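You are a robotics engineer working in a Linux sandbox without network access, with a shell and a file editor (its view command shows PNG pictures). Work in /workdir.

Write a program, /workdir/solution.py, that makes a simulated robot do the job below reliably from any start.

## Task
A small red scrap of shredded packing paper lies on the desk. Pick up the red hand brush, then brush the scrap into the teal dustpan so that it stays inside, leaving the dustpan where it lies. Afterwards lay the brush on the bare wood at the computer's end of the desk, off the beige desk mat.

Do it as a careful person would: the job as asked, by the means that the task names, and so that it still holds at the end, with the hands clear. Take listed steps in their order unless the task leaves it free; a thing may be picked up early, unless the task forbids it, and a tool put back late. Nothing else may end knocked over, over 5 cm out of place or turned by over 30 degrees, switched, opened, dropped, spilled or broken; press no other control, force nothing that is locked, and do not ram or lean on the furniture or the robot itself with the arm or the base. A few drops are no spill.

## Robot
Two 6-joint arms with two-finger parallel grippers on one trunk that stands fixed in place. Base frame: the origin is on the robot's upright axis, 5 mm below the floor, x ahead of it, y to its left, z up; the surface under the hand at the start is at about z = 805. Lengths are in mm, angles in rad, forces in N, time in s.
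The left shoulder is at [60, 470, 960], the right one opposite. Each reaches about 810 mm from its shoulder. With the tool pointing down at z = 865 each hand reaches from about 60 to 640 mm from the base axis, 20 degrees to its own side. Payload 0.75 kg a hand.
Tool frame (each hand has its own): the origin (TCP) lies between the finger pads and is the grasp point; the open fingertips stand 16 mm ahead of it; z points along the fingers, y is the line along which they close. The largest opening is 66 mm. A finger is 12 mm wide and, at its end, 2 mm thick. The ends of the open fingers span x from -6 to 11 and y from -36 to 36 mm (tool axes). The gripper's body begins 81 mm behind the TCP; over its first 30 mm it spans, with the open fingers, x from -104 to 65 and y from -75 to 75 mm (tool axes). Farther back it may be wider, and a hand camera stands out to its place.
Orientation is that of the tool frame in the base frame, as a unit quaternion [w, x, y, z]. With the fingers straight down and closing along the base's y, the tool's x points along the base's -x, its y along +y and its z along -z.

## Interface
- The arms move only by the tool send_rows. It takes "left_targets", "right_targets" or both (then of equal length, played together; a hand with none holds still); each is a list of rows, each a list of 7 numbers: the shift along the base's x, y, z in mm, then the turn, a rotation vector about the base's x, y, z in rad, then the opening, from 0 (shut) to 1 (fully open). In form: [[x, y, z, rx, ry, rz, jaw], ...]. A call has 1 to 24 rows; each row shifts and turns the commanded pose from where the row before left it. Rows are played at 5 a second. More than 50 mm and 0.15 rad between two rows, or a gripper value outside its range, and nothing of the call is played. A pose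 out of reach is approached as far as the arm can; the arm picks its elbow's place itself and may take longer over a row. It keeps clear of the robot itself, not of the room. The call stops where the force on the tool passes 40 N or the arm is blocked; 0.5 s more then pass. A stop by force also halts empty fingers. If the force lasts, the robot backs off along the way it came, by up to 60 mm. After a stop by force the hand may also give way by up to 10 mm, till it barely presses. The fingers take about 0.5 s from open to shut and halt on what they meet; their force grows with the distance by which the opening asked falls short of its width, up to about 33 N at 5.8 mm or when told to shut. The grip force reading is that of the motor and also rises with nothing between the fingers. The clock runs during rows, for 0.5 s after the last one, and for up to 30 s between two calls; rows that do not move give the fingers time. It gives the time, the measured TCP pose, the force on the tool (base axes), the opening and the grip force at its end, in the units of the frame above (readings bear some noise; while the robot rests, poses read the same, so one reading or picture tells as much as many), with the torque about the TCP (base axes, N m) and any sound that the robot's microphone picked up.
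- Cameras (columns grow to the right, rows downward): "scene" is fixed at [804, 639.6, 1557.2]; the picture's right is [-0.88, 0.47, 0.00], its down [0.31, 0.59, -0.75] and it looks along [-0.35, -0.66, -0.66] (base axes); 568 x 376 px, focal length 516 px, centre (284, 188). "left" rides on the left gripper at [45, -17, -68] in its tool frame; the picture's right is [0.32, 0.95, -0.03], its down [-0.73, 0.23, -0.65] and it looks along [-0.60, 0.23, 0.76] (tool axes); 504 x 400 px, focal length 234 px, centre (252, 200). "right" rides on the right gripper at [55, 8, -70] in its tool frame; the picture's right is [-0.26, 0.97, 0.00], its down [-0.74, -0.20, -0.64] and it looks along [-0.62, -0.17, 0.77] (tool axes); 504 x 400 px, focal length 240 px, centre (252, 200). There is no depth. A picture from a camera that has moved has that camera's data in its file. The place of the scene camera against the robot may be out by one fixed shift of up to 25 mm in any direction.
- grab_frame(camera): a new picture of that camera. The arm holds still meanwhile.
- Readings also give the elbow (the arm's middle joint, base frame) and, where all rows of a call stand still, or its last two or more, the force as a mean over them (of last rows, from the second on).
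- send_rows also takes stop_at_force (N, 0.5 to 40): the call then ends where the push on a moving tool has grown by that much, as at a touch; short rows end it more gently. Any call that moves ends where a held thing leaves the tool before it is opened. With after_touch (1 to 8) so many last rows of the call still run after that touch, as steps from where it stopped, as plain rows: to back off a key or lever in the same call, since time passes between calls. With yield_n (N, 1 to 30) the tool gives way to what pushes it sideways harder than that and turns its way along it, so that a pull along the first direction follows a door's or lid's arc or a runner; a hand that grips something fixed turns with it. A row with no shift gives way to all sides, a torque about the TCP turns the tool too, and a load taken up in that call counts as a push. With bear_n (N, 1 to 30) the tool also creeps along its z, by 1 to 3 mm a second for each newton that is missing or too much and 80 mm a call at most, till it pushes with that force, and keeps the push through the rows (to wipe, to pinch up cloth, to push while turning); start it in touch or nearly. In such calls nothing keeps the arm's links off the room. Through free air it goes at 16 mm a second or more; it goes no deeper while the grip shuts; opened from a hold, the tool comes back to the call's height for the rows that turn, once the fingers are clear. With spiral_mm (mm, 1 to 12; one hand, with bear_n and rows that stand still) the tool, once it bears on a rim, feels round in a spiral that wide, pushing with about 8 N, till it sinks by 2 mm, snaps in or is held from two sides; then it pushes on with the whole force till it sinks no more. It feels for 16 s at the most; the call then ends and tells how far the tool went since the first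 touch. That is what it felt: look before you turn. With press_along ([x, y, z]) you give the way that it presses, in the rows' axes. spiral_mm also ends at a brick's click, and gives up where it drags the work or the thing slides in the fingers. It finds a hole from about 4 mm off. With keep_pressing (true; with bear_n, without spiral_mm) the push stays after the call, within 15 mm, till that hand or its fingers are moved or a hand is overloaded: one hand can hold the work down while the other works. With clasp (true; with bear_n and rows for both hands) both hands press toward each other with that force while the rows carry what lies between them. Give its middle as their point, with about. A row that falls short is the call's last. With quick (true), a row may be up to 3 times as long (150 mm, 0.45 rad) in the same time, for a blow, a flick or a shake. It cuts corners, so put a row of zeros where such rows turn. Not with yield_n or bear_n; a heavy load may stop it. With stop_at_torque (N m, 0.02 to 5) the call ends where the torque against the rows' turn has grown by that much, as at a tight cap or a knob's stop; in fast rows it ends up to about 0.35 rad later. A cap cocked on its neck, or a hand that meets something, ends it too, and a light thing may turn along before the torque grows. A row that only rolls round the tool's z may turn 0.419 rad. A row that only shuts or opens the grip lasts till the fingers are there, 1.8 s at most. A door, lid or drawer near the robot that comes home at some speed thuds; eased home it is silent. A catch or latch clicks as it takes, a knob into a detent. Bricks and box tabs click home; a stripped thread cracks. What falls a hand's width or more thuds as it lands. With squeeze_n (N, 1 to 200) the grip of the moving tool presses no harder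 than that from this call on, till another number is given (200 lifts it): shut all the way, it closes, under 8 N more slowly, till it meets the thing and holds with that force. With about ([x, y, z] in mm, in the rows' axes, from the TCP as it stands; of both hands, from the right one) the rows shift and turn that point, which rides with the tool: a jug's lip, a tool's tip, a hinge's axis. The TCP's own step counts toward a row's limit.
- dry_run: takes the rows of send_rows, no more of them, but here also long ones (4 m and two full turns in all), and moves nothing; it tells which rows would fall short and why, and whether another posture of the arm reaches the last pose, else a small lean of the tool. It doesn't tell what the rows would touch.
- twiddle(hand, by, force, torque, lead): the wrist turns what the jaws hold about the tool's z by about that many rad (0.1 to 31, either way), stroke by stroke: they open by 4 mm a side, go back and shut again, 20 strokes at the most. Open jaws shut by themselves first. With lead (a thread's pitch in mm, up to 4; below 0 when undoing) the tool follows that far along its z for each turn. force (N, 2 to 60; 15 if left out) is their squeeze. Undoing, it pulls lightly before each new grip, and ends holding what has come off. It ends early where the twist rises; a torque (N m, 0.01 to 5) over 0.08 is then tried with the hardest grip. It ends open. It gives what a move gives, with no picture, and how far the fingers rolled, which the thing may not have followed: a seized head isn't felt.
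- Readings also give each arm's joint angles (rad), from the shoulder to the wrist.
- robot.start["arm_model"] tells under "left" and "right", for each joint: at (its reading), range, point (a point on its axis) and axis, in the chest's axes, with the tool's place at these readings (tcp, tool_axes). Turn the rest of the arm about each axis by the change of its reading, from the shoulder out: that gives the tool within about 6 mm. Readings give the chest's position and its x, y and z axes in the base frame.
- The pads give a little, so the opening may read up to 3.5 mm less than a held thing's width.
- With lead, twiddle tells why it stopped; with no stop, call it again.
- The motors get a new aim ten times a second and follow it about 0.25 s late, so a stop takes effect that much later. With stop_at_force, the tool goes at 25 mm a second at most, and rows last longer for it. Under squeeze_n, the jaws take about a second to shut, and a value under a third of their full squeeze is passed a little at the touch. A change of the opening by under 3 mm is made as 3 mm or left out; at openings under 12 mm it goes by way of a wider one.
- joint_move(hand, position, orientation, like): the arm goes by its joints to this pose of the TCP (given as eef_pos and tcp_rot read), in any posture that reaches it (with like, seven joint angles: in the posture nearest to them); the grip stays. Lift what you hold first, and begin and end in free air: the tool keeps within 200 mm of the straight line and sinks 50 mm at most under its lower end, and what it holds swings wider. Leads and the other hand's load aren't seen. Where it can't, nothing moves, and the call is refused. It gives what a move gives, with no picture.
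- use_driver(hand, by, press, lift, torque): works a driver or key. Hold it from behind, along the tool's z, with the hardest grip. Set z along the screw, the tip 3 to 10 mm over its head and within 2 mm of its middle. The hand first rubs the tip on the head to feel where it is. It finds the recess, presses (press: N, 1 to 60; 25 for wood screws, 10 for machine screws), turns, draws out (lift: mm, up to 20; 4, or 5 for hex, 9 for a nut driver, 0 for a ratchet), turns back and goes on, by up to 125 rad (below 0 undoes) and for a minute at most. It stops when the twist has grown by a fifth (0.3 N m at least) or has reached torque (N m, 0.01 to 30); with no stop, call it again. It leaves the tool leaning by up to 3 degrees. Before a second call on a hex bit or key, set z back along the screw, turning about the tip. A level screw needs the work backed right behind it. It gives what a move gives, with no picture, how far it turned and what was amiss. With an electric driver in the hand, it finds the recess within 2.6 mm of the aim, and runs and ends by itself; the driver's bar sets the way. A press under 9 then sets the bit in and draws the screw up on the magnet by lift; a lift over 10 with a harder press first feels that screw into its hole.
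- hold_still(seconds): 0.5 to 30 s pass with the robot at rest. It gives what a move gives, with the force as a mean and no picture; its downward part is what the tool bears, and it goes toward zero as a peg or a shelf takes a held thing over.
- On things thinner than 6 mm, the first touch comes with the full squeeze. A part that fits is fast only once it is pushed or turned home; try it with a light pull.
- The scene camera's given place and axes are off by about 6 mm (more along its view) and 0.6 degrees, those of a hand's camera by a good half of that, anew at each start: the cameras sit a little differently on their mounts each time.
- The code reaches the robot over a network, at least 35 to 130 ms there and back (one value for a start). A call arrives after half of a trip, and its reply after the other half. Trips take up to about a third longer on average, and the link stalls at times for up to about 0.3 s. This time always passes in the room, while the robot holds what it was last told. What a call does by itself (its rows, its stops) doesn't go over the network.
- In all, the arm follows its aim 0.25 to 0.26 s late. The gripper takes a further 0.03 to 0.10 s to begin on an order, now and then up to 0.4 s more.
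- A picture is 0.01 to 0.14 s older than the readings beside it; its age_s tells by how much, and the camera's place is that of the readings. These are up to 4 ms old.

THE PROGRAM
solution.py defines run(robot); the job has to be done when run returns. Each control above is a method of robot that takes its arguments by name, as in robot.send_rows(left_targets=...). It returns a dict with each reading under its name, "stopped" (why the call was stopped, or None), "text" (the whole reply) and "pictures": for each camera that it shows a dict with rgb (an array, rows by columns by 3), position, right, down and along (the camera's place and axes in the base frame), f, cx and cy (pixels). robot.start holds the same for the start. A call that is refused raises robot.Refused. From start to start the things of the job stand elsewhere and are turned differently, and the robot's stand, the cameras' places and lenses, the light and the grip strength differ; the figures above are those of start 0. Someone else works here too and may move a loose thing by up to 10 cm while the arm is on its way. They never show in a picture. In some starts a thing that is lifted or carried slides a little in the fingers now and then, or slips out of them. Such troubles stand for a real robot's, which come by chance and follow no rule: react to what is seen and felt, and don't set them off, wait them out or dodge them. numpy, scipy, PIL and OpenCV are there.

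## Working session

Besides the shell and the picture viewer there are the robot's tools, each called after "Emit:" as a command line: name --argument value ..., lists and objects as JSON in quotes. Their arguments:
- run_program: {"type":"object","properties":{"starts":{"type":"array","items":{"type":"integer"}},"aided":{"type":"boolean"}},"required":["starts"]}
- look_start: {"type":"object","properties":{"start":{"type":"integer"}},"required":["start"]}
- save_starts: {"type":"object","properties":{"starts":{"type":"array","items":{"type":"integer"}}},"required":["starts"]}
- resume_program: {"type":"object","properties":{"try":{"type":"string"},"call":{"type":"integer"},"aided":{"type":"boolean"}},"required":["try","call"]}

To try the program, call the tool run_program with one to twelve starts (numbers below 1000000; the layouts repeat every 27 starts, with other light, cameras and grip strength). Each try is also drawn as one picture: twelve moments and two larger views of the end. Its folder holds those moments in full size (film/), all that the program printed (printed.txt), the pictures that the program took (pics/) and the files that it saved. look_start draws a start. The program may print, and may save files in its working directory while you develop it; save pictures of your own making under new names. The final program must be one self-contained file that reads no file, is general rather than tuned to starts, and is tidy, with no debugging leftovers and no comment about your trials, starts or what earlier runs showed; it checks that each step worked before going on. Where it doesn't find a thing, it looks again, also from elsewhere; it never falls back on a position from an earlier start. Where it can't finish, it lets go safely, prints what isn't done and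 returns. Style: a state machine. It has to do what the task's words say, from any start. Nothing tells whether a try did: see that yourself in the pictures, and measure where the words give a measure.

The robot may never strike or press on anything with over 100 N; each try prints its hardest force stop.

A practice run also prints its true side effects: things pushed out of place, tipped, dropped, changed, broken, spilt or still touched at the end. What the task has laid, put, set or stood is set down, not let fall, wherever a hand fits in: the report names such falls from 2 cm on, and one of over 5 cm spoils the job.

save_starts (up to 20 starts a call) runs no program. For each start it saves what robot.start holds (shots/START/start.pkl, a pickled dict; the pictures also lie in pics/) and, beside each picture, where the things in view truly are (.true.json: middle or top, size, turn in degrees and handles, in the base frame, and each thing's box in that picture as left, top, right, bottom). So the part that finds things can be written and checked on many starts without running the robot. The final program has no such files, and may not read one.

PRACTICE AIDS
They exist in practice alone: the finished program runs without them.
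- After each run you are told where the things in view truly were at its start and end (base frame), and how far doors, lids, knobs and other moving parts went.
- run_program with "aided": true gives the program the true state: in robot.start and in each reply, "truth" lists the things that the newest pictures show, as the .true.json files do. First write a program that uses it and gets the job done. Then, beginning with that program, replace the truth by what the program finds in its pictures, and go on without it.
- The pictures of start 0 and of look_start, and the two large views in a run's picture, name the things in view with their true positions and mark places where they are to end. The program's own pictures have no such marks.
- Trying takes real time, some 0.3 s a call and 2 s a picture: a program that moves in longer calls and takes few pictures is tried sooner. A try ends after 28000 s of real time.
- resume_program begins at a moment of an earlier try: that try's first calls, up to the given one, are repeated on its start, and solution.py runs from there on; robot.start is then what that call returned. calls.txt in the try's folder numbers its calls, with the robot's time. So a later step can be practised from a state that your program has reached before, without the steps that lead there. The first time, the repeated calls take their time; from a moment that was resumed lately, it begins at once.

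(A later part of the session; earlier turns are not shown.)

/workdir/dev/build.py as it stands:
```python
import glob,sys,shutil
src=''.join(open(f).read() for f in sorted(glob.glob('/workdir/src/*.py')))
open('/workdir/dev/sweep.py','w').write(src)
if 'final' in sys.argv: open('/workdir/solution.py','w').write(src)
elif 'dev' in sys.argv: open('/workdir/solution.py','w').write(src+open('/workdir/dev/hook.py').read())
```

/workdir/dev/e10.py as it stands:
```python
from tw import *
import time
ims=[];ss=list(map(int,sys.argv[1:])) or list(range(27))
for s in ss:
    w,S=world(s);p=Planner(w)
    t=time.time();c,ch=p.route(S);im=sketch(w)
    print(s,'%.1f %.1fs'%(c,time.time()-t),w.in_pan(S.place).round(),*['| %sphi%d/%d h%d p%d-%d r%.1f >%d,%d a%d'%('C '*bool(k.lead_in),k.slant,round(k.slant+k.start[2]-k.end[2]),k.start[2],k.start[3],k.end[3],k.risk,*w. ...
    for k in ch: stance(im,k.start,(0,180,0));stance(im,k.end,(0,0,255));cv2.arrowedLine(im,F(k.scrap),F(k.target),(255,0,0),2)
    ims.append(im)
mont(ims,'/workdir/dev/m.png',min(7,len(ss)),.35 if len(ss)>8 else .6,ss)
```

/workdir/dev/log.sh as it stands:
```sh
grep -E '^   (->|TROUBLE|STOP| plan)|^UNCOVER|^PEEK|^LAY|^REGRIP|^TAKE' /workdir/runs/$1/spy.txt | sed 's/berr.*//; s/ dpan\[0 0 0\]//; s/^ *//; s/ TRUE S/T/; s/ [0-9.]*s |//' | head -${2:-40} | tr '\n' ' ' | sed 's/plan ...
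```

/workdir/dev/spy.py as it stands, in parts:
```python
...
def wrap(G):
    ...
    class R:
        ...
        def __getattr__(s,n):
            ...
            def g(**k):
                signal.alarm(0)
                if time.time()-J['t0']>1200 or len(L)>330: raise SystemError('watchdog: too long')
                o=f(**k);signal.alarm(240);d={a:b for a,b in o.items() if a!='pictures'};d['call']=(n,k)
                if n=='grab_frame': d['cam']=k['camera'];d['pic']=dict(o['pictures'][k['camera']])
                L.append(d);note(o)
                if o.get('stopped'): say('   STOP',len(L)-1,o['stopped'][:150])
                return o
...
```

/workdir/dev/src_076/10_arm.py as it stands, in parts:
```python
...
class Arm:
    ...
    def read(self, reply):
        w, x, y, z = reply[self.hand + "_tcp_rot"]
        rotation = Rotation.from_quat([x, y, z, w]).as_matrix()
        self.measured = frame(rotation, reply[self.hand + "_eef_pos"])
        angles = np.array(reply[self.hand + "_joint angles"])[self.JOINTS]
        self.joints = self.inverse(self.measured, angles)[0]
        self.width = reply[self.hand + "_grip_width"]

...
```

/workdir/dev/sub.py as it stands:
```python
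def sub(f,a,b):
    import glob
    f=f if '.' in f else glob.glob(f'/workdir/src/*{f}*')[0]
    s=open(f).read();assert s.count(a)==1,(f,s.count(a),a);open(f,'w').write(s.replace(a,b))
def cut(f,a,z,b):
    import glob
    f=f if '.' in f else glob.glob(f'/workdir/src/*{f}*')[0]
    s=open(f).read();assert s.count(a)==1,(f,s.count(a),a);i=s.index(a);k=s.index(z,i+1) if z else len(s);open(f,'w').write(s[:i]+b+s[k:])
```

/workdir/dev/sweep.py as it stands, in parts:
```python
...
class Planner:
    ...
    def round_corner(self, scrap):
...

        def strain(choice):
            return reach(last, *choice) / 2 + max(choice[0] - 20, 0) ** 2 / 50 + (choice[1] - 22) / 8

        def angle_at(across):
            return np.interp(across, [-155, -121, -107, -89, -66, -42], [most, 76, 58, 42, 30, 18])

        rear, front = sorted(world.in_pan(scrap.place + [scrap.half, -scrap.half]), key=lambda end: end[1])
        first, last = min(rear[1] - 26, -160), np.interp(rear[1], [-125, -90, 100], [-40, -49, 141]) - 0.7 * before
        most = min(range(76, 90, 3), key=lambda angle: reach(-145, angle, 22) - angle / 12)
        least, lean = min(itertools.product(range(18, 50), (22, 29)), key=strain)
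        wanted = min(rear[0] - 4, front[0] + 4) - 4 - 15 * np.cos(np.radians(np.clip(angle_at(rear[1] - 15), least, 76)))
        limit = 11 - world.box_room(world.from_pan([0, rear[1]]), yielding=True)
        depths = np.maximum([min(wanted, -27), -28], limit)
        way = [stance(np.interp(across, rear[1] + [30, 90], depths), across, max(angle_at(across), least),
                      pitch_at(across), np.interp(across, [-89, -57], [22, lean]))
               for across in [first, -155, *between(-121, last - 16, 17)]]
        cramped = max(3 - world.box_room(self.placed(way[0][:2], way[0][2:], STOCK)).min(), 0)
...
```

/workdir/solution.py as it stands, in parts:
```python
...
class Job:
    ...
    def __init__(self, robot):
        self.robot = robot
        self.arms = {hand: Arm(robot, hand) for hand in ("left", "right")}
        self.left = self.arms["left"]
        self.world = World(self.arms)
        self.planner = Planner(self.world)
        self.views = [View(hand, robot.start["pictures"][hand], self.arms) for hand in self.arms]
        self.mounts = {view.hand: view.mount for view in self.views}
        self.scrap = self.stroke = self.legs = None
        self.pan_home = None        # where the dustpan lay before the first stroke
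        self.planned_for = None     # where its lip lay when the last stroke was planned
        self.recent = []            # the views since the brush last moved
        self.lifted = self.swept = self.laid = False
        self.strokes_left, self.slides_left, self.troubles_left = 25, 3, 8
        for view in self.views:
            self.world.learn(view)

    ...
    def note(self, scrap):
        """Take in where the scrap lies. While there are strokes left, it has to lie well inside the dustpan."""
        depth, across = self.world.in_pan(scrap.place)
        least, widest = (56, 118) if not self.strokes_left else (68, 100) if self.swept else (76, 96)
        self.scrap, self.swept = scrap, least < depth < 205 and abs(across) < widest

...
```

```bash
cd /workdir/dev; cp -r ../src src_078; for s in 876 886 902 905 913 894 904 914; do echo "== $s"; sh log.sh 078_start$s 30 | tail -n +2 | cut -c1-200; done; grep -h " plan " ../runs/078_start902/spy.txt | cut -c1-30 | tr '\n' ' '; python e63.py 078.914 | cut -c1-80
```

```text
== 876
 plan 7.0 phi88/88 h0 p10-10 r0 ->[-75 -160] +2 -> S[-81 -156] T[-79 -156 a79 t0]  
 plan 5.3 phi92/76 h-83 p4-4 r0 ->[-75 45] +1 -> S[-83 43] T[-82 43 a104 t0]  
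 plan 3.3 phi-100/-86 h8 p4-4 r1 ->[84 8] +0 -> S? T[91 22 a85 t6] dpan[-4 -5 1]  PEEK @70 t189 -> S[90 23] T[91 22 a77 t90] dpan[-4 -5 1]  LAY_DOWN @74 t198 -> S? T[90 21 a77 t90] dpan[36 14 1]  LAY_

== 886
 plan 9.4 phi88/88 h7 p6-6 r1 ->[-48 -146] +2 -> S[-54 -146] T[-54 -143 a86 t0]  
 plan 6.5 phi88/88 h-69 p4-4 r0 ->[-75 45] +1 -> S[-78 45] T[-76 47 a95 t0]  
 plan 4.9 phi-112/-88 h10 p4-4 r2 ->[84 -24] +0 -> S[93 -24] T[94 -22 a72 t0] dpan[1 0 0]  LAY_DOWN @58 t180 -> S[93 -24] T[93 -24 a72 t0] dpan[33 14 2]  LAY_DOWN @71 t216 -> S[93 -26] T[93 -24 a72 t0

== 902
 plan 8.7 phi180/180 h-84 p22-22 r2 ->[-48 -160] +2 -> S[-48 -162] T[-47 -160 a121 t0]  
 plan 5.7 phi92/76 h-79 p4-4 r0 ->[-75 45] +1 -> S[-82 39] T[-82 39 a0 t0]  
 plan 3.3 phi-92/-76 h2 p4-4 r2 ->[115 24] +0 -> S[-16 44] T[-14 45 a175 t0] dpan[-7 -3 1]  
 plan 4.7 phi88/88 h-25 p4-4 r0 ->[-48 66] +1 -> S[-49 64] T[-48 63 a24 t0] dpan[-7 -3 1]  
 plan 3.7 phi-112/-88 h12 p4-4 r2 ->[98 24] +0 

== 905
 plan 4.2 phi112/88 h-113 p4-4 r2 ->[115 -45] +0 -> S[123 -48] T[123 -48 a105 t0]  LAY_DOWN @51 t97 -> S[123 -49] T[123 -48 a105 t0] dpan[17 15 -2]  LAY_DOWN @62 t123 -> S[122 -45] T[123 -48 a105 t0] 

== 913
 plan 9.6 phi180/180 h-84 p22-22 r1 ->[-48 -146] +2 -> S[-45 -148] T[-43 -145 a84 t0]  
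 plan 6.8 phi88/88 h-68 p6-6 r0 ->[-75 66] +1 -> S[-76 62] T[-74 65 a83 t0]  
 plan 5.0 phi-112/-88 h10 p4-4 r3 ->[84 -8] +0 -> S[97 -13] T[97 -12 a37 t0] dpan[1 0 0]  LAY_DOWN @66 t188 -> S[96 -13] T[98 -11 a37 t0] dpan[33 17 1]  LAY_DOWN @79 t221 -> S[95 -15] T[98 -11 a37 t0]

== 894
 plan 14.0 phi100/100 h-67 p4-4 r0 ->[255 -178] +3 -> S[257 -160] T[259 -159 a117 t0]  
 plan 12.2 phi8/8 h-12 p12-12 r2 ->[-22 -160] +2 -> S[-22 -162] T[-20 -163 a82 t0]  
 plan 8.3 CORNER phi-88/-92 h-71 p4-10 r2 ->[58 -36] +1 -> S[52 -26] T[49 -32 a102 t28] dpan[-3 -9 0]  
 plan 3.9 phi180/180 h-26 p22-22 r2 ->[98 -45] +0 -> S[125 -33] T[124 -34 a2 t0] dpan[-5 -10 -1]  LAY_DOWN @74 t164 -> S[126 -34] T[125 -33 a1 t0] dpan[-4 -10 -1]  

== 904
 plan 12.2 phi88/88 h-82 p4-4 r0 ->[255 -178] +3 -> S[261 -183] T[253 -182 a102 t0]  
 plan 12.7 phi8/8 h-24 p12-12 r1 ->[-32 -146] +2 -> S[254 -183] T[253 -182 a102 t0]  
 plan 11.6 phi0/0 h-14 p12-12 r1 ->[-32 -160] +2 -> S[-32 -165] T[-32 -166 a85 t0]  
 plan 8.8 CORNER phi-88/-93 h-78 p4-10 r2 ->[58 -36] +1 -> S[46 -25] T[48 -25 a101 t147] dpan[1 0 0]  
 plan 5.0 phi193/193 h-43 p22-22 r3 ->[98 -45] +0 -> S[43 -12] T[48 -25 a101 t148] dpan[1 0 0]  
 plan 4.9 phi-88/-88 h-85 p17-17 r4 ->[115 8] +0 -> S[122 -5] T[118 -5 a159 t180] dpan[-5 -2 2]  LAY_DOWN @92 t217 

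== 914
 plan 13.4 phi92/76 h-93 p4-4 r0 ->[255 -160] +3 -> S[250 -166] T[251 -165 a112 t0]  
 plan 11.9 phi0/0 h-22 p12-12 r1 ->[-22 -160] +2 -> S[-27 -164] T[-25 -163 a88 t0]  
 plan 10.0 CORNER phi-88/-88 h-84 p4-10 r5 ->[58 -36] +1 -> S[-1 -64] T[-4 -60 a104 t8] dpan[-1 -2 0]  
 plan 9.0 CORNER phi-88/-88 h-84 p10-11 r4 ->[58 -31] +1 -> S? T[-6 -63 a101 t0] dpan[-3 -4 0]  
 plan 3.4 phi180/180 h-32 p30-30 r2 ->[115 -45] +0 -> S? T[-4 -61 a101 t0] dpan[-1 -3 0]  PEEK @121 t253 -> S? T[-4 -61 a101 t0] dpan[-1 -3 0]  UNCOVER @128 t262 -> S[-6 -64] T[-5 -62 a95 t0] dpan[-1 
 plan 9.3 CORNER phi-88/-88 h-84 p7-13 r4 ->[58 -31] +1 

    plan 8.7 40.2s | phi180/18     plan 5.7 26.6s | phi92/76      plan 3.3 1.7s | phi-92/-76     plan 4.7 21.3s | phi88/88      plan 3.7 4.0s | phi-112/-8 078_start914 23 grip [-260.   -0.   71.] deskerr 1
  56 r7 S-23,-163 a88 | B-37,-180 th89 tl21 c42 h75 | P-1,0 F-18 22 0
  57 r2 S-22,-126 a87 | B-39,-132 th88 tl22 c44 h78 | P-1,0 F-14 22 2
  58 r4 S-21,-122 a86 | B-35,-113 th80 tl22 c44 h84 | P-1,0 F14 -21 -4
  59 r8 S-16,-112 a78 | B-27,-101 th61 tl22 c44 h84 | P-1,0 F10 -10 -2
  60 r6 S-11,-102 a74 | B-21,-85 th47 tl22 c44 h85 | P-2,-1 F-23 16 0
  61 r7 S0,-59 a97 | B-4,-51 th34 tl25 c46 h76 | P-2,-1 F-23 11 1
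  62 r5 S-1,-60 a97 | B5,-32 th26 tl28 c48 h76 | P-2,-1 F-27 12 1
  63 r9 S-1,-59 a102 | B44,-7 th32 tl23 c61 h113 | P-2,-1 F25 -13 -4
  64 r19 S-1,-59 a100 | B-9,15 th50 tl29 c103 h187 | P-2,-1 F1 0 -11
078_start914 23 grip [-263.   -1.   69.] deskerr 2
  80 r8 S-5,-57 a101 | B-28,-136 th87 tl22 c43 h76 | P-2,-1 F-12 21 1
  81 r1 S-5,-57 a101 | B-28,-134 th88 tl21 c43 h76 | P-2,-1 F-12 23 1
  82 r4 S-5,-57 a101 | B-27,-114 th79 tl23 c44 h85 | P-2,-1 F14 -21 -3
  83 r9 S-5,-57 a100 | B-24,-99 th59 tl23 c45 h86 | P-2,-1 F19 -18 -1
  84 r7 S-5,-57 a100 | B-18,-76 th44 tl23 c48 h89 | P-2,-1 F-24 17 -2
  85 r7 S-5,-57 a100 | B-6,-43 th33 tl26 c57 h98 | P-2,-1 F-17 9 1
  86 r5 S-5,-57 a100 | B8,-18 th25 tl29 c67 h96 | P-2,-1 F-26 11 2
  87 r9 S-5,-57 a100 | B44,-3 th30 tl23 c63 h115 | P-2,-1 F24 -13 -4
  88 r19 S-5,-57 a100 | B-7,17 th49 tl29 c104 h188 | P-2,-1 F3 -1 -10
```

```bash
cd /workdir/dev; cat > ed.py <<'EOF'
from sub import *
sub('plan','''        first, last = min(rear[1] - 26, -160), np.interp(rear[1], [-125, -90, 100], [-40, -49, 141]) - 0.7 * before
''','''        first = min(rear[1] - 26, -160)
        last = max(rear[1] + 50 - 2 * before, np.interp(rear[1], [-125, -90], [-40, -49])) - 0.7 * before
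''')
sub('spy.py',">1200 or",">1450 or")
EOF
python ed.py; rm -f SHIFT; python build.py dev; (python e10.py 19 16 > a.txt & python e10.py 25 24 2 > b.txt; wait); cut -c1-330 a.txt b.txt; for r in ../runs/07[0-6]*; do s=${r##*start}; if [ $((s%27)) = 19 ]; then echo == $r; sh log.sh ${r##*/} 30 | tail -n +4 | cut -c1-150; fi; done
```

```text
19 15.1 7.2s [347. -47.] | phi88/88 h-68 p10-10 r2.6 >255,-84 a113 | phi88/88 h0 p10-10 r0.9 >255,-178 a113 | phi0/0 h-5 p12-12 r0.9 >-15,-160 a86 | C phi-88/-94 h-72 p4-10 r1.2 >58,-36 a116 | phi180/180 h-22 p30-30 r1.5 >115,-66 a69
16 12.0 6.5s [ 346. -239.] | phi8/8 h-49 p12-12 r0.7 >255,-160 a40 | phi8/8 h-8 p12-12 r1.1 >-15,-160 a82 | C phi-88/-94 h-70 p4-10 r1.2 >58,-36 a116 | phi180/180 h-28 p30-30 r1.8 >98,-66 a61
25 14.3 4.3s [398.  -4.] | phi88/88 h-37 p6-6 r1.1 >255,-178 a142 | phi0/0 h-6 p12-12 r1.8 >-15,-146 a83 | C phi-88/-95 h-71 p4-10 r1.6 >58,-36 a116 | phi180/180 h-28 p30-30 r1.7 >98,-66 a61
24 9.6 5.6s [ 306. -140.] | phi88/88 h-53 p4-4 r0.0 >255,-178 a60 | phi0/0 h-5 p12-12 r0.9 >-15,-160 a86 | C phi-88/-95 h-73 p4-10 r1.1 >58,-36 a116 | phi180/180 h-2 p30-30 r1.5 >115,-45 a90
2 11.9 7.0s [376. -89.] | phi100/100 h-64 p4-4 r1.7 >255,-178 a37 | phi0/0 h-4 p12-12 r0.9 >-15,-160 a86 | C phi-88/-94 h-71 p4-10 r1.1 >58,-36 a116 | phi193/193 h-14 p30-30 r1.5 >98,-45 a77
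== ../runs/070_start613
 plan 10.8 phi0/0 h-8 p12-12 r1 ->[-32 -146] +2 -> S[-35 -149] T[256 -177 a94 t0]  
 plan 7.9 CORNER phi-88/-94 h-71 p2-7 r2 ->[60 -40] +1 TROUBLE a pose is out of the right arm's reach T[256 -177 a94 t0]  -> S[-35 -149] T[256 -177 a9
 plan 9.2 phi-15/-15 h-67 p12-12 r1 ->[-48 -66] +3 -> S[-50 -71] T[256 -177 a94 t0]  
 plan 7.0 phi-88/-88 h-32 p10-10 r1 ->[-15 -8] +2 -> S[-17 -21] T[-16 -21 a25 t0]  
 plan 5.3 CORNER phi-88/-96 h-73 p2-7 r2 ->[60 17] +1 -> S[-15 -15] T[-14 -13 a0 t0] dpan[1 1 0]  
 plan 6.6 CORNER phi-88/-94 h-71 p2-7 r4 ->[60 28] +1 -> S? T[53 24 a97 t0] dpan[0 0 -1]  
 plan 1.5 phi-100/-100 h-85 p4-4 r0 ->[115 24] +0 

== ../runs/071_start667
 plan 8.7 phi0/0 h-5 p12-12 r1 ->[-15 -160] +2 -> S[177 -172] T[347 -47 a139 t0]  
 plan 10.1 phi15/15 h-23 p12-12 r2 ->[-22 -146] +2 -> S[-18 -147] T[347 -47 a139 t0]  
 plan 7.1 CORNER phi-88/-94 h-71 p3-9 r2 ->[58 -34] +1 -> S[-6 -59] T[347 -47 a139 t0]  
 plan 7.4 CORNER phi-88/-94 h-71 p3-9 r2 ->[58 -26] +1 -> S[61 -12] T[347 -47 a139 t0]  
 plan 3.2 phi180/180 h-32 p30-30 r2 ->[115 -45] +0 STOP 134 stopped in row 4 (left hand): the force on the tool passed its limit at 40 N (the readings
 plan 4.0 phi193/193 h-24 p30-30 r3 ->[115 -24] +0 -> S[120 -7] T[347 -47 a139 t0]  LAY_DOWN @164 t305 TROUBLE the brush does not stand where it was l

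== ../runs/074_start721
 plan 12.3 phi-8/-8 h4 p12-12 r1 ->[115 -160] +4 -> S[249 -162] T[251 -161 a158 t0] dpan[2 1 -1]  
 plan 12.1 phi8/8 h-6 p12-12 r3 ->[-48 -178] +3 -> S[-50 -173] T[251 -161 a158 t0] dpan[2 1 -1]  
 plan 7.6 phi-88/-88 h-25 p4-4 r0 ->[-22 -100] +2 -> S[-22 -101] T[251 -161 a158 t0] dpan[2 1 -1]  
 plan 6.0 CORNER phi-88/-94 h-72 p4-10 r1 ->[58 -34] +1 -> S[-4 -60] T[251 -161 a158 t0] dpan[2 1 -1]  
 plan 7.1 CORNER phi-88/-94 h-72 p6-12 r2 ->[58 -27] +1 

== ../runs/075_start748
 plan 10.1 phi15/15 h-18 p12-12 r1 ->[-15 -160] +2 -> S[-11 -162] T[347 -47 a139 t0]  
 plan 7.5 CORNER phi-88/-94 h-71 p4-10 r2 ->[58 -36] +1 -> S[-2 -58] T[347 -47 a139 t0]  
 plan 7.3 CORNER phi-88/-94 h-71 p6-11 r2 ->[58 -24] +1 -> S? T[347 -47 a139 t0]  
 plan 3.5 phi180/180 h-26 p30-30 r1 ->[98 -45] +0 -> S[-5 -53] T[347 -47 a139 t0]  
 plan 7.2 CORNER phi-88/-94 h-71 p6-11 r2 ->[58 -21] +1 

== ../runs/076_start802
 plan 12.8 phi88/88 h-86 p10-10 r1 ->[98 -178] +5 -> S[96 -174] T[262 -81 a139 t0] dpan[1 0 0]  
 plan 10.3 phi15/15 h-28 p12-12 r1 ->[-32 -146] +2 -> S[-39 -144] T[262 -81 a139 t0] dpan[1 0 0]  
 plan 8.5 phi-15/-15 h-69 p12-12 r1 ->[-48 -66] +3 
```

Emit:
run_program --starts '[941,968,995,910,937,916,943,907]' --aided true

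```text
start 941: the program ran to its end; ended at 385 s after 167 calls; force stops 0; side effects: hand brush is still touched; picture: runs/079_start941/film.png
truly, at the start (base frame, mm): hand brush middle [442.0, 166.0, 840.0], turned -93.0 degrees; paper shred middle [322.0, 22.0, 799.0], turned 75.0 degrees; dustpan top [546.0, -173.0, 803.0], turned -21.0 degrees; standing desk right end top [520.0, -98.0, 798.0], turned -93.0 degrees; dustpan middle [511.0, -160.0, 830.0], turned -21.0 degrees; computer glass door middle [497.0, -487.0, 923.0], turned to 0.0 degrees (shut 0.0, open 100.0); mouse middle [599.0, 280.0, 821.0], turned -105.0 degrees
truly, at the end (base frame, mm): hand brush middle [606.0, -131.0, 903.0], turned -62.0 degrees; dustpan top [549.0, -176.0, 804.0], turned -22.0 degrees; standing desk right end top [520.0, -98.0, 799.0], turned -93.0 degrees; dustpan middle [514.0, -162.0, 831.0], turned -22.0 degrees; computer glass door middle [497.0, -487.0, 923.0], turned to 0.0 degrees (shut 0.0, open 100.0); mini radio tuning dial middle [829.0, 83.0, 1010.0], turned to 0.0 degrees (shut 0.0, open 270.0); mini radio power button middle [836.0, 72.0, 976.0], slid to -0.0 (shut 0.0, open 2.0); keycap box middle [859.0, -112.0, 853.0], turned -97.0 degrees; mini radio middle [870.0, 105.0, 995.0], turned -93.0 degrees; toadstool figure middle [865.0, 105.0, 1099.0], turned -73.0 degrees; mouse middle [599.0, 280.0, 822.0], turned -105.0 degrees; spare keyboard middle [816.0, 238.0, 889.0], turned -93.0 degrees; elephant plush middle [794.0, -488.0, 1234.0]; computer middle [725.0, -519.0, 908.0], turned -93.0 degrees
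truly, parts that move: computer glass door turns from 0 (shut) to 100 (open) degrees: 0 at the start, 0 to 0 on the way, 0 at the end; desk keyboard enter key slides from 0 (shut) to 4 (open) mm: -0 at the start, -0 to -0 on the way, -0 at the end; desk keyboard backslash key slides from 0 (shut) to 4 (open) mm: -0 at the start, -0 to -0 on the way, -0 at the end; desk keyboard backspace key slides from 0 (shut) to 4 (open) mm: -0 at the start, -0 to -0 on the way, -0 at the end; desk keyboard second control key slides from 0 (shut) to 4 (open) mm: -0 at the start, -0 to -0 on the way, -0 at the end; desk keyboard menu key slides from 0 (shut) to 4 (open) mm: -0 at the start, -0 to -0 on the way, -0 at the end; desk keyboard second shift key slides from 0 (shut) to 4 (open) mm: -0 at the start, -0 to -0 on the way, -0 at the end; desk keyboard function key slides from 0 (shut) to 4 (open) mm: -0 at the start, -0 to -0 on the way, -0 at the end
strokes 5 troubles 0 t 385.1 wall 1478 cpu 86
 not self.spot_scrap(self.suspects()):
           ~~~~~~~~~~~~~~~^^^^^^^^^^^^^^^^^
  File "solution.py", line

start 968: the program ran to its end; ended at 335 s after 125 calls; force stops 0; side effects: hand brush is still touched; picture: runs/079_start968/film.png
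truly, at the start (base frame, mm): hand brush middle [442.0, 166.0, 840.0], turned -93.0 degrees; paper shred middle [322.0, 22.0, 799.0], turned 75.0 degrees; dustpan top [546.0, -173.0, 803.0], turned -21.0 degrees; standing desk right end top [520.0, -98.0, 798.0], turned -93.0 degrees; dustpan middle [511.0, -160.0, 830.0], turned -21.0 degrees; mouse middle [599.0, 280.0, 821.0], turned -105.0 degrees; mouse scroll wheel middle [627.0, 266.0, 828.0], turned to -0.0 degrees (shut 0.0, open 360.0); computer glass door middle [497.0, -487.0, 923.0], turned to 0.0 degrees (shut 0.0, open 100.0)
truly, at the end (base frame, mm): hand brush middle [402.0, 128.0, 844.0], turned -102.0 degrees; paper shred middle [724.0, -158.0, 799.0], turned 69.0 degrees; dustpan top [546.0, -174.0, 803.0], turned -20.0 degrees; standing desk right end top [520.0, -98.0, 798.0], turned -93.0 degrees; mouse middle [599.0, 280.0, 821.0], turned -105.0 degrees; mouse scroll wheel middle [627.0, 266.0, 828.0], turned to 0.0 degrees (shut 0.0, open 360.0); dustpan middle [510.0, -161.0, 830.0], turned -20.0 degrees; computer glass door middle [497.0, -487.0, 923.0], turned to 0.0 degrees (shut 0.0, open 100.0); desk mat middle [557.0, 561.0, 799.0], turned -93.0 degrees; spare keyboard middle [816.0, 238.0, 888.0], turned -93.0 degrees; keycap box middle [859.0, -112.0, 852.0], turned -97.0 degrees; mini radio tuning dial middle [829.0, 83.0, 1009.0], turned to 0.0 degrees (shut 0.0, open 270.0)
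truly, parts that move: mouse scroll wheel turns from 0 (shut) to 360 (open) degrees: -0 at the start, -0 to -0 on the way, 0 at the end; computer glass door turns from 0 (shut) to 100 (open) degrees: 0 at the start, 0 to 0 on the way, 0 at the end; desk keyboard function key slides from 0 (shut) to 4 (open) mm: -0 at the start, -0 to -0 on the way, -0 at the end; mini radio tuning dial turns from 0 (shut) to 270 (open) degrees: 0 at the start, 0 to 0 on the way, 0 at the end; mini radio power button slides from 0 (shut) to 2 (open) mm: -0 at the start, -0 to -0 on the way, -0 at the end; desk keyboard second alt key slides from 0 (shut) to 4 (open) mm: -0 at the start, -0 to -0 on the way, -0 at the end; desk keyboard second control key slides from 0 (shut) to 4 (open) mm: -0 at the start, -0 to -0 on the way, -0 at the end; desk keyboard menu key slides from 0 (shut) to 4 (open) mm: -0 at the start, -0 to -0 on the way, -0 at the end
strokes 5 troubles 0 t 335.3 wall 1478 cpu 97

    self.move("left", [self.planner.hand(stance) for stance in np.vstack(legs)], speed)
    ~~~~~~~~~^^^^^^^^

start 995: the program ran to its end; ended at 388 s after 161 calls; force stops 0; side effects: dustpan is still touched; hand brush is still touched; picture: runs/079_start995/film.png
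truly, at the start (base frame, mm): hand brush middle [442.0, 166.0, 840.0], turned -93.0 degrees; paper shred middle [322.0, 22.0, 799.0], turned 75.0 degrees; dustpan top [546.0, -173.0, 803.0], turned -21.0 degrees; standing desk right end top [520.0, -98.0, 798.0], turned -93.0 degrees; dustpan middle [511.0, -160.0, 830.0], turned -21.0 degrees; computer glass door middle [497.0, -487.0, 923.0], turned to 0.0 degrees (shut 0.0, open 100.0)
truly, at the end (base frame, mm): hand brush middle [564.0, -120.0, 850.0], turned -61.0 degrees; dustpan middle [516.0, -160.0, 831.0], turned -21.0 degrees; computer glass door middle [497.0, -487.0, 923.0], turned to 0.0 degrees (shut 0.0, open 100.0); mouse middle [599.0, 280.0, 822.0], turned -105.0 degrees; keycap box middle [857.0, -109.0, 853.0], turned -98.0 degrees; mini radio tuning dial middle [829.0, 83.0, 1010.0], turned to 0.0 degrees (shut 0.0, open 270.0); computer middle [725.0, -519.0, 908.0], turned -93.0 degrees; monitor power button middle [822.0, 187.0, 1011.0], slid to -0.0 (shut 0.0, open 2.0); mini radio middle [870.0, 105.0, 995.0], turned -93.0 degrees; spare keyboard middle [816.0, 238.0, 889.0], turned -93.0 degrees; toadstool figure middle [865.0, 105.0, 1099.0], turned -73.0 degrees
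truly, parts that move: computer glass door turns from 0 (shut) to 100 (open) degrees: 0 at the start, 0 to 0 on the way, 0 at the end; monitor power button slides from 0 (shut) to 2 (open) mm: -0 at the start, -0 to -0 on the way, -0 at the end; desk keyboard enter key slides from 0 (shut) to 4 (open) mm: -0 at the start, -0 to -0 on the way, -0 at the end; mini radio tuning dial turns from 0 (shut) to 270 (open) degrees: 0 at the start, 0 to 0 on the way, 0 at the end; desk keyboard backslash key slides from 0 (shut) to 4 (open) mm: -0 at the start, -0 to -0 on the way, -0 at the end; mini radio power button slides from 0 (shut) to 2 (open) mm: -0 at the start, -0 to -0 on the way, -0 at the end; desk keyboard backspace key slides from 0 (shut) to 4 (open) mm: -0 at the start, -0 to -0 on the way, -0 at the end; desk keyboard second control key slides from 0 (shut) to 4 (open) mm: -0 at the start, -0 to -0 on the way, -0 at the end
strokes 4 troubles 0 t 387.9 wall 1477 cpu 98
 self.move(hand, [raised(tool, max(self.world.desk + height - tool[2, 3], 0))], speed)
    ~~~~~~~~~^^^^^^^^^^

start 910: the program ran to its end; ended at 340 s after 120 calls; force stops 0; side effects: hand brush is still touched; picture: runs/079_start910/film.png
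truly, at the start (base frame, mm): hand brush middle [418.0, 144.0, 839.0], turned -95.0 degrees; paper shred middle [282.0, -150.0, 799.0], turned -43.0 degrees; dustpan top [494.0, -204.0, 802.0], turned -2.0 degrees; standing desk right end top [485.0, -124.0, 797.0], turned -95.0 degrees; dustpan middle [456.0, -203.0, 829.0], turned -2.0 degrees; mouse middle [580.0, 251.0, 820.0], turned -107.0 degrees; computer glass door middle [447.0, -511.0, 922.0], turned to 0.0 degrees (shut 0.0, open 100.0)
truly, at the end (base frame, mm): 
truly, parts that move: computer glass door turns from 0 (shut) to 100 (open) degrees: 0 at the start, 0 to 0 on the way, 0 at the end; desk keyboard menu key slides from 0 (shut) to 4 (open) mm: -0 at the start, -0 to -0 on the way, -0 at the end; monitor power button slides from 0 (shut) to 2 (open) mm: -0 at the start, -0 to -0 on the way, -0 at the end; desk keyboard function key slides from 0 (shut) to 4 (open) mm: -0 at the start, -0 to -0 on the way, -0 at the end; mini radio tuning dial turns from 0 (shut) to 270 (open) degrees: 0 at the start, 0 to 0 on the way, 0 at the end; desk keyboard slash key slides from 0 (shut) to 4 (open) mm: -0 at the start, -0 to -0 on the way, -0 at the end; mini radio power button slides from 0 (shut) to 2 (open) mm: -0 at the start, -0 to -0 on the way, -0 at the end; desk keyboard second control key slides from 0 (shut) to 4 (open) mm: -0 at the start, -0 to -0 on the way, -0 at the end
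strokes 6 troubles 0 t 340.1 wall 1465 cpu 134
 self.move(hand, [raised(tool, max(self.world.desk + height - tool[2, 3], 0))], speed)
    ~~~~~~~~~^^^^^^^^^^

start 937: the program ran to its end; ended at 349 s after 135 calls; force stops 0; side effects: dustpan is still touched; hand brush is still touched; picture: runs/079_start937/film.png
truly, at the start (base frame, mm): hand brush middle [418.0, 144.0, 839.0], turned -95.0 degrees; dustpan top [494.0, -204.0, 802.0], turned -2.0 degrees; standing desk right end top [485.0, -124.0, 797.0], turned -95.0 degrees; dustpan middle [456.0, -203.0, 829.0], turned -2.0 degrees; computer glass door middle [447.0, -511.0, 922.0], turned to 0.0 degrees (shut 0.0, open 100.0); mouse middle [580.0, 251.0, 820.0], turned -107.0 degrees; mouse scroll wheel middle [607.0, 236.0, 827.0], turned to -0.0 degrees (shut 0.0, open 360.0)
truly, at the end (base frame, mm): 
truly, parts that move: computer glass door turns from 0 (shut) to 100 (open) degrees: 0 at the start, 0 to 0 on the way, 0 at the end; mouse scroll wheel turns from 0 (shut) to 360 (open) degrees: -0 at the start, -0 to -0 on the way, 0 at the end; desk keyboard second control key slides from 0 (shut) to 4 (open) mm: -0 at the start, -0 to -0 on the way, -0 at the end; desk keyboard menu key slides from 0 (shut) to 4 (open) mm: -0 at the start, -0 to -0 on the way, -0 at the end; desk keyboard second shift key slides from 0 (shut) to 4 (open) mm: -0 at the start, -0 to -0 on the way, -0 at the end; monitor power button slides from 0 (shut) to 2 (open) mm: -0 at the start, -0 to -0 on the way, -0 at the end; desk keyboard function key slides from 0 (shut) to 4 (open) mm: -0 at the start, -0 to -0 on the way, -0 at the end; mini radio tuning dial turns from 0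 (shut) to 270 (open) degrees: 0 at the start, 0 to 0 on the way, 0 at the end
strokes 6 troubles 0 t 349.3 wall 1463 cpu 131
 self.move(hand, [raised(tool, max(self.world.desk + height - tool[2, 3], 0))], speed)
    ~~~~~~~~~^^^^^^^^^^

start 916: the program ran to its end; ended at 251 s after 127 calls; force stops 0; side effects: none; picture: runs/079_start916/film.png
truly, at the start (base frame, mm): hand brush middle [417.0, 163.0, 847.0], turned -90.0 degrees; paper shred middle [323.0, -169.0, 807.0], turned -1.0 degrees; dustpan top [587.0, -173.0, 810.0], turned 0.0 degrees; standing desk right end top [506.0, -98.0, 805.0], turned -90.0 degrees; desk sitting height button middle [238.0, -199.0, 742.0], slid to -0.0 (shut 0.0, open 2.0); desk standing height button middle [238.0, -228.0, 742.0], slid to -0.0 (shut 0.0, open 2.0); mouse middle [570.0, 283.0, 828.0], turned -102.0 degrees; mouse scroll wheel middle [598.0, 270.0, 835.0], turned to 0.0 degrees (shut 0.0, open 360.0); dustpan middle [549.0, -173.0, 837.0], turned 0.0 degrees; computer glass door middle [498.0, -487.0, 930.0], turned to 0.0 degrees (shut 0.0, open 100.0); desk keyboard second control key middle [561.0, 430.0, 835.0], slid to -0.0 (shut 0.0, open 4.0)
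truly, at the end (base frame, mm): 
truly, parts that move: desk sitting height button slides from 0 (shut) to 2 (open) mm: -0 at the start, -0 to -0 on the way, -0 at the end; desk standing height button slides from 0 (shut) to 2 (open) mm: -0 at the start, -0 to -0 on the way, -0 at the end; mouse scroll wheel turns from 0 (shut) to 360 (open) degrees: 0 at the start, 0 to 0 on the way, 0 at the end; computer glass door turns from 0 (shut) to 100 (open) degrees: 0 at the start, 0 to 0 on the way, 0 at the end; desk keyboard second control key slides from 0 (shut) to 4 (open) mm: -0 at the start, -0 to -0 on the way, -0 at the end; desk keyboard menu key slides from 0 (shut) to 4 (open) mm: -0 at the start, -0 to -0 on the way, -0 at the end; desk keyboard second shift key slides from 0 (shut) to 4 (open) mm: -0 at the start, -0 to -0 on the way, -0 at the end; monitor power button slides from 0 (shut) to 2 (open) mm: -0 at the start, -0 to -0 on the way, -0 at the end
strokes 5 troubles 0 t 250.9 wall 951 cpu 57
   -> S[84 -48]  TRUE S[-2 -88 a90 t0] dpan[2 0 0] berr[162 -28 z-5 y53.5] gap 34/38

start 943: the program ran to its end; ended at 285 s after 144 calls; force stops 0; side effects: none; picture: runs/079_start943/film.png
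truly, at the start (base frame, mm): hand brush middle [417.0, 163.0, 847.0], turned -90.0 degrees; paper shred middle [323.0, -169.0, 807.0], turned -1.0 degrees; dustpan top [587.0, -173.0, 810.0], turned 0.0 degrees; standing desk right end top [506.0, -98.0, 805.0], turned -90.0 degrees; dustpan middle [549.0, -173.0, 837.0], turned 0.0 degrees; computer glass door middle [498.0, -487.0, 930.0], turned to 0.0 degrees (shut 0.0, open 100.0); mouse middle [570.0, 283.0, 828.0], turned -102.0 degrees
truly, at the end (base frame, mm): 
truly, parts that move: computer glass door turns from 0 (shut) to 100 (open) degrees: 0 at the start, 0 to 0 on the way, 0 at the end; desk keyboard second control key slides from 0 (shut) to 4 (open) mm: -0 at the start, -0 to -0 on the way, -0 at the end; desk keyboard menu key slides from 0 (shut) to 4 (open) mm: -0 at the start, -0 to -0 on the way, -0 at the end; desk keyboard second shift key slides from 0 (shut) to 4 (open) mm: -0 at the start, -0 to -0 on the way, -0 at the end; desk keyboard enter key slides from 0 (shut) to 4 (open) mm: -0 at the start, -0 to -0 on the way, -0 at the end; desk keyboard backslash key slides from 0 (shut) to 4 (open) mm: -0 at the start, -0 to -0 on the way, -0 at the end; desk keyboard function key slides from 0 (shut) to 4 (open) mm: -0 at the start, -0 to -0 on the way, -0 at the end; desk keyboard backspace key slides from 0 (shut) to 4 (open) mm: -0 at the start, -0 to -0 on the way, -0 at the end
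strokes 4 troubles 0 t 284.7 wall 1064 cpu 63
   -> S[87 -79]  TRUE S[87 -80 a23 t0] dpan[-1 -3 -2] berr[-52 135 z-8 y57.3] gap 39/42

start 907: the program ran to its end; ended at 404 s after 198 calls; force stops 0; side effects: none; picture: runs/079_start907/film.png
truly, at the start (base frame, mm): hand brush middle [416.0, 133.0, 847.0], turned -93.0 degrees; paper shred middle [329.0, 21.0, 807.0], turned 57.0 degrees; dustpan top [541.0, -218.0, 811.0], turned 0.0 degrees; standing desk right end top [493.0, -132.0, 806.0], turned -93.0 degrees; dustpan middle [503.0, -218.0, 837.0], turned 0.0 degrees; mouse middle [573.0, 246.0, 829.0], turned -105.0 degrees; computer glass door middle [469.0, -520.0, 931.0], turned to 0.0 degrees (shut 0.0, open 100.0)
truly, at the end (base frame, mm): hand brush middle [479.0, -13.0, 846.0], turned 0.0 degrees; paper shred middle [587.0, -145.0, 813.0], turned 19.0 degrees; dustpan top [538.0, -218.0, 812.0], turned 0.0 degrees; dustpan middle [500.0, -218.0, 839.0], turned 0.0 degrees; mini radio power button middle [810.0, 38.0, 984.0], slid to -0.0 (shut 0.0, open 2.0); mini radio tuning dial middle [802.0, 49.0, 1018.0], turned to 0.0 degrees (shut 0.0, open 270.0); keycap box middle [830.0, -138.0, 861.0], turned -85.0 degrees; mini radio middle [843.0, 71.0, 1003.0], turned -93.0 degrees; mouse middle [573.0, 246.0, 830.0], turned -105.0 degrees; toadstool figure middle [838.0, 71.0, 1107.0], turned -73.0 degrees; monitor power button middle [796.0, 154.0, 1019.0], slid to -0.0 (shut 0.0, open 2.0); computer glass door middle [469.0, -520.0, 931.0], turned to 0.0 degrees (shut 0.0, open 100.0); spare keyboard middle [790.0, 204.0, 897.0], turned -93.0 degrees
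truly, parts that move: computer glass door turns from 0 (shut) to 100 (open) degrees: 0 at the start, 0 to 0 on the way, 0 at the end; desk keyboard second control key slides from 0 (shut) to 4 (open) mm: -0 at the start, -0 to -0 on the way, -0 at the end; desk keyboard second shift key slides from 0 (shut) to 4 (open) mm: -0 at the start, -0 to -0 on the way, -0 at the end; monitor power button slides from 0 (shut) to 2 (open) mm: -0 at the start, -0 to -0 on the way, -0 at the end; desk keyboard quote key slides from 0 (shut) to 4 (open) mm: -0 at the start, -0 to -0 on the way, -0 at the end; mini radio tuning dial turns from 0 (shut) to 270 (open) degrees: 0 at the start, 0 to 0 on the way, 0 at the end; desk keyboard semicolon key slides from 0 (shut) to 4 (open) mm: -0 at the start, -0 to -0 on the way, -0 at the end; mini radio power button slides from 0 (shut) to 2 (open) mm: -0 at the start, -0 to -0 on the way, -0 at the end
strokes 3 troubles 0 t 403.7 wall 1423 cpu 81
   -> S[87 -75]  TRUE S[85 -73 a19 t180] dpan[-3 0 0] berr[3 0 z0 y-0.5] gap 64/71
```

```bash
cd /workdir/dev; cp -r ../src src_079; for s in 941 968 995 910 937 916 943 907; do echo "== $s"; sh log.sh 079_start$s 50 | tail -n +3 | cut -c1-200; done
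```

```text
== 941
 plan 11.6 phi0/0 h-21 p12-12 r1 ->[-15 -160] +2 -> S[-21 -168] T[-18 -169 a89 t0]  
 plan 8.9 CORNER phi-88/-88 h-82 p4-10 r4 ->[58 -36] +1 -> S? T[-18 -40 a57 t0] dpan[0 -1 0]  
 plan 3.2 phi180/180 h-28 p30-30 r2 ->[115 -45] +0 -> S[-18 -41] T[-18 -40 a57 t0] dpan[0 -1 0]  
 plan 9.3 CORNER phi-88/-88 h-83 p10-11 r4 ->[58 -20] +1 -> S? T[-8 -40 a89 t0] dpan[2 -1 0]  
 plan 3.4 phi180/180 h-29 p30-30 r2 ->[98 -24] +0 -> S[-9 -43] T[-7 -43 a90 t0] dpan[2 -1 -1]  
 plan 8.6 CORNER phi-88/-88 h-83 p7-13 r4 ->[58 -16] +1 

== 968
 plan 14.6 phi92/76 h-91 p4-4 r1 ->[255 -178] +3 -> S[412 -103] T[413 -102 a96 t0]  
 plan 13.8 phi92/76 h-93 p4-4 r0 ->[255 -160] +3 -> S[251 -161] T[254 -161 a115 t0]  
 plan 12.1 phi0/0 h-21 p12-12 r1 ->[-22 -160] +2 -> S[-21 -165] T[-23 -169 a90 t0]  
 plan 8.9 CORNER phi-88/-88 h-83 p4-10 r4 ->[58 -36] +1 -> S[-31 -49] T[-30 -50 a109 t0] dpan[0 -1 0]  
 plan 10.3 CORNER phi-88/-88 h-84 p10-11 r5 ->[58 -29] +1 -> S[-29 -45] T[-28 -45 a79 t0] dpan[-1 -1 1]  
 plan 11.3 phi100/100 h-20 p10-10 r2 ->[-22 -84] +2 -> S? T[-28 -45 a79 t0] dpan[-1 -1 1]  PEEK @117 t299 -> S? T[-28 -45 a79 t0] dpan[-1 -1 1]  UNCOVER @117 t299 -> S[-30 -75] T[-29 -76 a89 t0] dpan[
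 plan 9.4 CORNER phi-88/-88 h-83 p7-13 r4 ->[58 -47] +1 

== 995
 plan 13.3 phi0/0 h-21 p12-12 r1 ->[-15 -160] +2 -> S[-23 -160] T[-19 -161 a90 t0]  
 plan 8.7 CORNER phi-88/-88 h-82 p4-10 r4 ->[58 -36] +1 -> S? T[-19 -34 a48 t0] dpan[1 0 1]  
 plan 3.2 phi180/180 h-29 p30-30 r2 ->[115 -45] +0 -> S[-18 -37] T[-18 -35 a48 t0] dpan[2 -1 1]  
 plan 9.1 CORNER phi-88/-88 h-83 p10-11 r4 ->[58 -15] +1 -> S? T[-5 -17 a92 t0] dpan[4 0 1]  
 plan 3.0 phi180/180 h-33 p30-30 r2 ->[115 -24] +0 -> S[-5 -18] T[-4 -17 a92 t0] dpan[5 0 1]  
 plan 8.6 CORNER phi-88/-88 h-82 p7-13 r4 ->[58 9] +1 -> S[5 -15] T[-4 -21 a93 t0] dpan[4 -1 0]  
 plan 7.1 phi-124/-100 h-41 p6-6 r2 ->[60 24] +1 

== 910
 plan 14.0 phi88/88 h-1 p10-10 r1 ->[255 -160] +4 -> S[258 -161] T[259 -81 a139 t0] dpan[2 0 -1]  
 plan 11.7 phi88/88 h-84 p10-10 r1 ->[84 -178] +3 -> S[84 -177] T[261 -161 a3 t0] dpan[2 0 -1]  
 plan 10.1 phi8/8 h-22 p12-12 r1 ->[-48 -146] +3 -> S[-49 -150] T[261 -161 a3 t0] dpan[2 0 -1]  
 plan 8.0 phi-88/-88 h-32 p6-6 r0 ->[-22 -100] +2 -> S[-22 -104] T[261 -161 a3 t0] dpan[2 0 -1]  
 plan 6.6 CORNER phi-88/-94 h-71 p4-10 r1 ->[58 -39] +1 -> S[64 -41] T[261 -161 a3 t0] dpan[2 0 -1]  
 plan 3.7 phi193/193 h-19 p30-30 r2 ->[115 -45] +0 -> S[75 -60] T[261 -161 a3 t0] dpan[2 0 -1]  
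 plan 4.9 phi180/180 h-17 p30-30 r2 ->[98 -66] +0 

== 937
 plan 14.0 phi88/88 h-1 p10-10 r1 ->[255 -160] +4 -> S[259 -81] T[260 -79 a140 t0] dpan[2 1 -1]  
 plan 12.5 phi88/88 h-2 p10-10 r1 ->[255 -178] +3 -> S[259 -180] T[259 -180 a5 t0] dpan[2 1 -1]  
 plan 12.2 phi15/15 h-24 p12-12 r2 ->[-15 -146] +2 -> S[-24 -144] T[259 -180 a5 t0] dpan[2 1 -1]  
 plan 7.9 CORNER phi-88/-94 h-72 p4-10 r2 ->[58 -36] +1 -> S[-5 -81] T[259 -180 a5 t0] dpan[2 1 -1]  
 plan 7.2 CORNER phi-88/-89 h-67 p10-11 r2 ->[58 -48] +1 -> S[-4 -73] T[259 -180 a5 t0] dpan[2 1 -1]  
 plan 8.6 CORNER phi-88/-90 h-68 p7-13 r3 ->[58 -47] +1 

== 916
 plan 23.7 phi88/88 h-80 p10-10 r1 ->[115 -178] +3 -> S[114 -175] T[398 -4 a179 t0]  
 plan 16.5 phi8/8 h-18 p12-12 r1 ->[38 -160] +3 -> S[42 -162] T[398 -4 a179 t0]  
 plan 14.9 phi-15/-15 h0 p12-12 r5 ->[-15 -146] +2 -> S[-11 -154] T[-10 -153 a89 t0]  
 plan 8.0 CORNER phi-88/-94 h-69 p4-10 r2 ->[58 -36] +1 -> S[58 -48] T[-2 -88 a90 t0] dpan[2 0 0]  
 plan 5.6 phi193/193 h-35 p30-30 r3 ->[98 -66] +0 -> S[84 -48] T[-2 -88 a90 t0] dpan[2 0 0]  LAY_DOWN @104 t202 -> S[84 -48] T[-2 -88 a90 t0] dpan[2 0 0]  

== 943
 plan 18.3 phi0/0 h-2 p12-12 r2 ->[38 -160] +3 -> S[30 -160] T[398 -4 a179 t0]  
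 plan 16.5 phi0/0 h0 p12-12 r3 ->[-15 -160] +2 -> S[-10 -161] T[-9 -160 a1 t0]  
 plan 19.1 CORNER phi-88/-94 h-69 p4-10 r13 ->[58 -36] +1 -> S[50 -60] T[-4 -98 a153 t90] dpan[2 1 0]  
 plan 5.7 phi193/193 h-19 p22-22 r3 ->[98 -66] +0 -> S[49 -48] T[-4 -98 a153 t90] dpan[2 1 0]  
 plan 7.0 phi180/180 h-19 p22-22 r4 ->[98 -66] +0 -> S? T[-4 -98 a153 t90] dpan[2 1 0]  PEEK @107 t205 -> S? T[-4 -98 a153 t90] dpan[2 1 0]  UNCOVER @115 t215 -> S[87 -78] T[87 -80 a23 t0] dpan[-1 -3 

== 907
 plan 10.7 phi8/8 h-11 p12-12 r2 ->[-15 -146] +2 -> S[-15 -150] T[-12 -152 a79 t0]  
 plan 7.0 CORNER phi-88/-94 h-69 p4-10 r1 ->[58 -36] +1 -> S? T[50 -36 a92 t180] dpan[-2 0 0]  REGRIP @75 t149 TAKE_HANDLE @85 t176 -> S[48 -36] T[50 -36 a92 t180] dpan[-2 0 0]  
 plan 4.4 phi193/193 h-22 p22-22 r2 ->[98 -45] +0 -> S[47 -24] T[50 -36 a92 t180] dpan[-2 0 0]  
 plan 4.7 phi180/180 h-28 p22-22 r1 ->[84 -45] +0 -> S? T[48 -36 a92 t180] dpan[-4 0 0]  PEEK @117 t238 -> S? T[48 -36 a92 t180] dpan[-4 0 0]  UNCOVER @123 t244 -> S[71 -53] T[72 -52 a18 t180] dpan[-4
 plan 4.1 phi180/180 h-25 p30-30 r1 ->[98 -66] +0 -> S[85 -73] T[85 -72 a19 t180] dpan[-3 0 0]  LAY_DOWN @171 t346 -> S[87 -75] T[85 -73 a19 t180] dpan[-3 0 0]  
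```

```bash
cd /workdir/dev; cat > ed.py <<'EOF'
from sub import *
sub('job','= 25, 3, 8','= 18, 3, 8')
sub('job','(68, 100) if self.swept else (76, 96)','(66, 101) if self.swept else (73, 97)')
EOF
python ed.py; python build.py final; cd ..; python - <<'EOF'
import ast,re,builtins
s=open('solution.py').read();t=ast.parse(s)
defs=[n.name for n in ast.walk(t) if isinstance(n,(ast.FunctionDef,ast.ClassDef))]
names=set(re.findall(r'\b[A-Z][A-Z_]{2,}\b',s))|set(defs)|{n.id for n in ast.walk(t) if isinstance(n,ast.Name)}|{n.attr for n in ast.walk(t) if isinstance(n,ast.Attribute) and isinstance(n.ctx,ast.Store)}
print('once',[d for d in names if len(re.findall(r'\b'+d+r'\b',s))==1 and not hasattr(builtins,d)])
print(max(map(len,s.split('\n'))),len(s.split('\n')),re.findall(r'truth|open\(|pickle|TODO|debug|trial',s),s.count('print('))
EOF
cat src/10_arm.py src/20_view.py | grep -E '#|"""' | cut -c1-150; grep -E '#|"""' src/30_world.py | cut -c1-150
```

```text
once ['RETR_LIST', 'INTER_LINEAR', 'CHAIN_APPROX_NONE', 'MORPH_ELLIPSE', 'MORPH_TOPHAT', 'ZXY']
145 1848 [] 3
# ---------------------------------------------------------------- arms
    """One arm's kinematics and its motion, with an allowance for the joints' friction and give."""
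    GIVE = np.array([0, 5, 3, 16, 0, 0]) * 1e-5     # for each mm of lever that the hand's weight has
    WRIST = 200.0   # from the TCP
    SPAN = 606      # from shoulder to wrist, with a straight elbow
    REACH = 578     # a straighter arm reads its friction as a collision
        """How a point of the tool shifts and turns with each joint."""
        """The joint angles near the given ones that reach a pose, and the remaining error."""
        """How far tools with these places and z axes are from a stretched arm, a folded arm and a straight wrist."""
        """A pose, drawn toward the shoulder if it would overstretch the arm."""
        """Run through joint angles. Where the joints come to rest tells where the robot holds its commanded pose to be."""
# ---------------------------------------------------------------- pictures
    """The corners of a convex part, from its sections (x, half width, bottom, top)."""
# The dustpan's origin is the middle of its lip, and x leads into it.
# The brush's origin, its tip, is the front edge of its bristles, and x leads ahead.
    """A picture of a hand's camera, split into the colours that matter."""
        self.things, self.specks = set(), []    # that it has been found to show
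        """The pixels of points in the camera's frame."""
        """Where the rays through pixels meet a level plane."""
        """Points and outward normals where a mask borders on something bright."""
        """Forget the outlines of these colours where a shape stands before them."""
        """Pair each outline point with the nearest edge of a shape that faces the same way.
        """
        """Fit a shape to the outlines, from a pose in the camera's frame with that covariance."""
    hits: int           # outline points that lie on the shape
    agreement: float    # their share of the outline points round about
    coverage: float     # the share of the shape's outline that they cover
    surprise: float     # the step, in standard deviations
# ---------------------------------------------------------------- what is known
    """The height of the dustpan's ramp and floor at points of its own frame."""
    """How far points are from the dustpan's walls and handle, or how deep in them. Height above them counts double."""
    """A straight border of the bare wood."""
    """How much like bare wood the desk looks round a place, in cells of 2 mm."""
        """The clearest border that faces one way at some distance from the middle, after the length of it that is seen."""
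    half: np.ndarray    # from its middle to one end
    lens: np.ndarray = None     # from where it was seen
        """Whether it was seen whole and beyond doubt."""
    """A Kalman filter over the errors of arms and cameras and the places of things."""
        "shake": [0.7] * 3 + [0.002] * 3,       # of a single picture
        "desk": [12],                           # height
        "pan": [30, 30, 10],                    # x, y, heading
        "brush": [30, 30, 10, 1.5],             # x, y, heading, height over the desk
        "grip": [4, 1, 3],                      # the TCP in the brush's frame
        "rise": [3],                            # of the held brush's tip over the desk
    WOOD_WIDTH = 435    # from the mat to the end of the desk
    WOOD_DEPTH = 509    # from the desk's front edge to the leg of the shelf
    OVERHANG = 35       # of the shelf
        """Whether the dustpan opens toward the back of the desk."""
        """How far points are from the box at the back and the shelf's leg. On the box's other side the wood goes on.
        """
        """How far points, given with their heights over the desk, are from the plate that carries the arms."""
        """The pose of the brush that hinges in the left hand with its tip on the desk."""
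        """Expect the held brush to rest on its tip, or on its heel if the handle is pressed down."""
        """Fit a thing near its expected place. Gives the fit and the estimate that would follow."""
        """Places on the desk at which a thing would best cover the patches of its colour."""
        """Look for a thing all over a picture. Gives the best sure fit, if any, and its estimate."""
        """Look for the held brush as if it had slid in the fingers. Gives the sure fit, if any, and its estimate."""
        """The places of the desk that the brush covers in a picture, when it has rolled off its bristles."""
        """Take in a picture, and note in it what it shows."""
        """How much like bare wood places of the desk look in a picture, and which of them it shows."""
        """Dark patches may be a finger or may lie beyond the wood, so they have a weight of their own."""
        """Find the borders of the bare wood from the desk's front edge and the mat's edge."""
        """Find the foot of the box at the back."""
        """The specks of a picture that are redder than all around them, have a scrap's shape and lie on the desk."""
            # The ramp is the only grey ground; elsewhere a speck in grey is a slit in one of the hands.
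```

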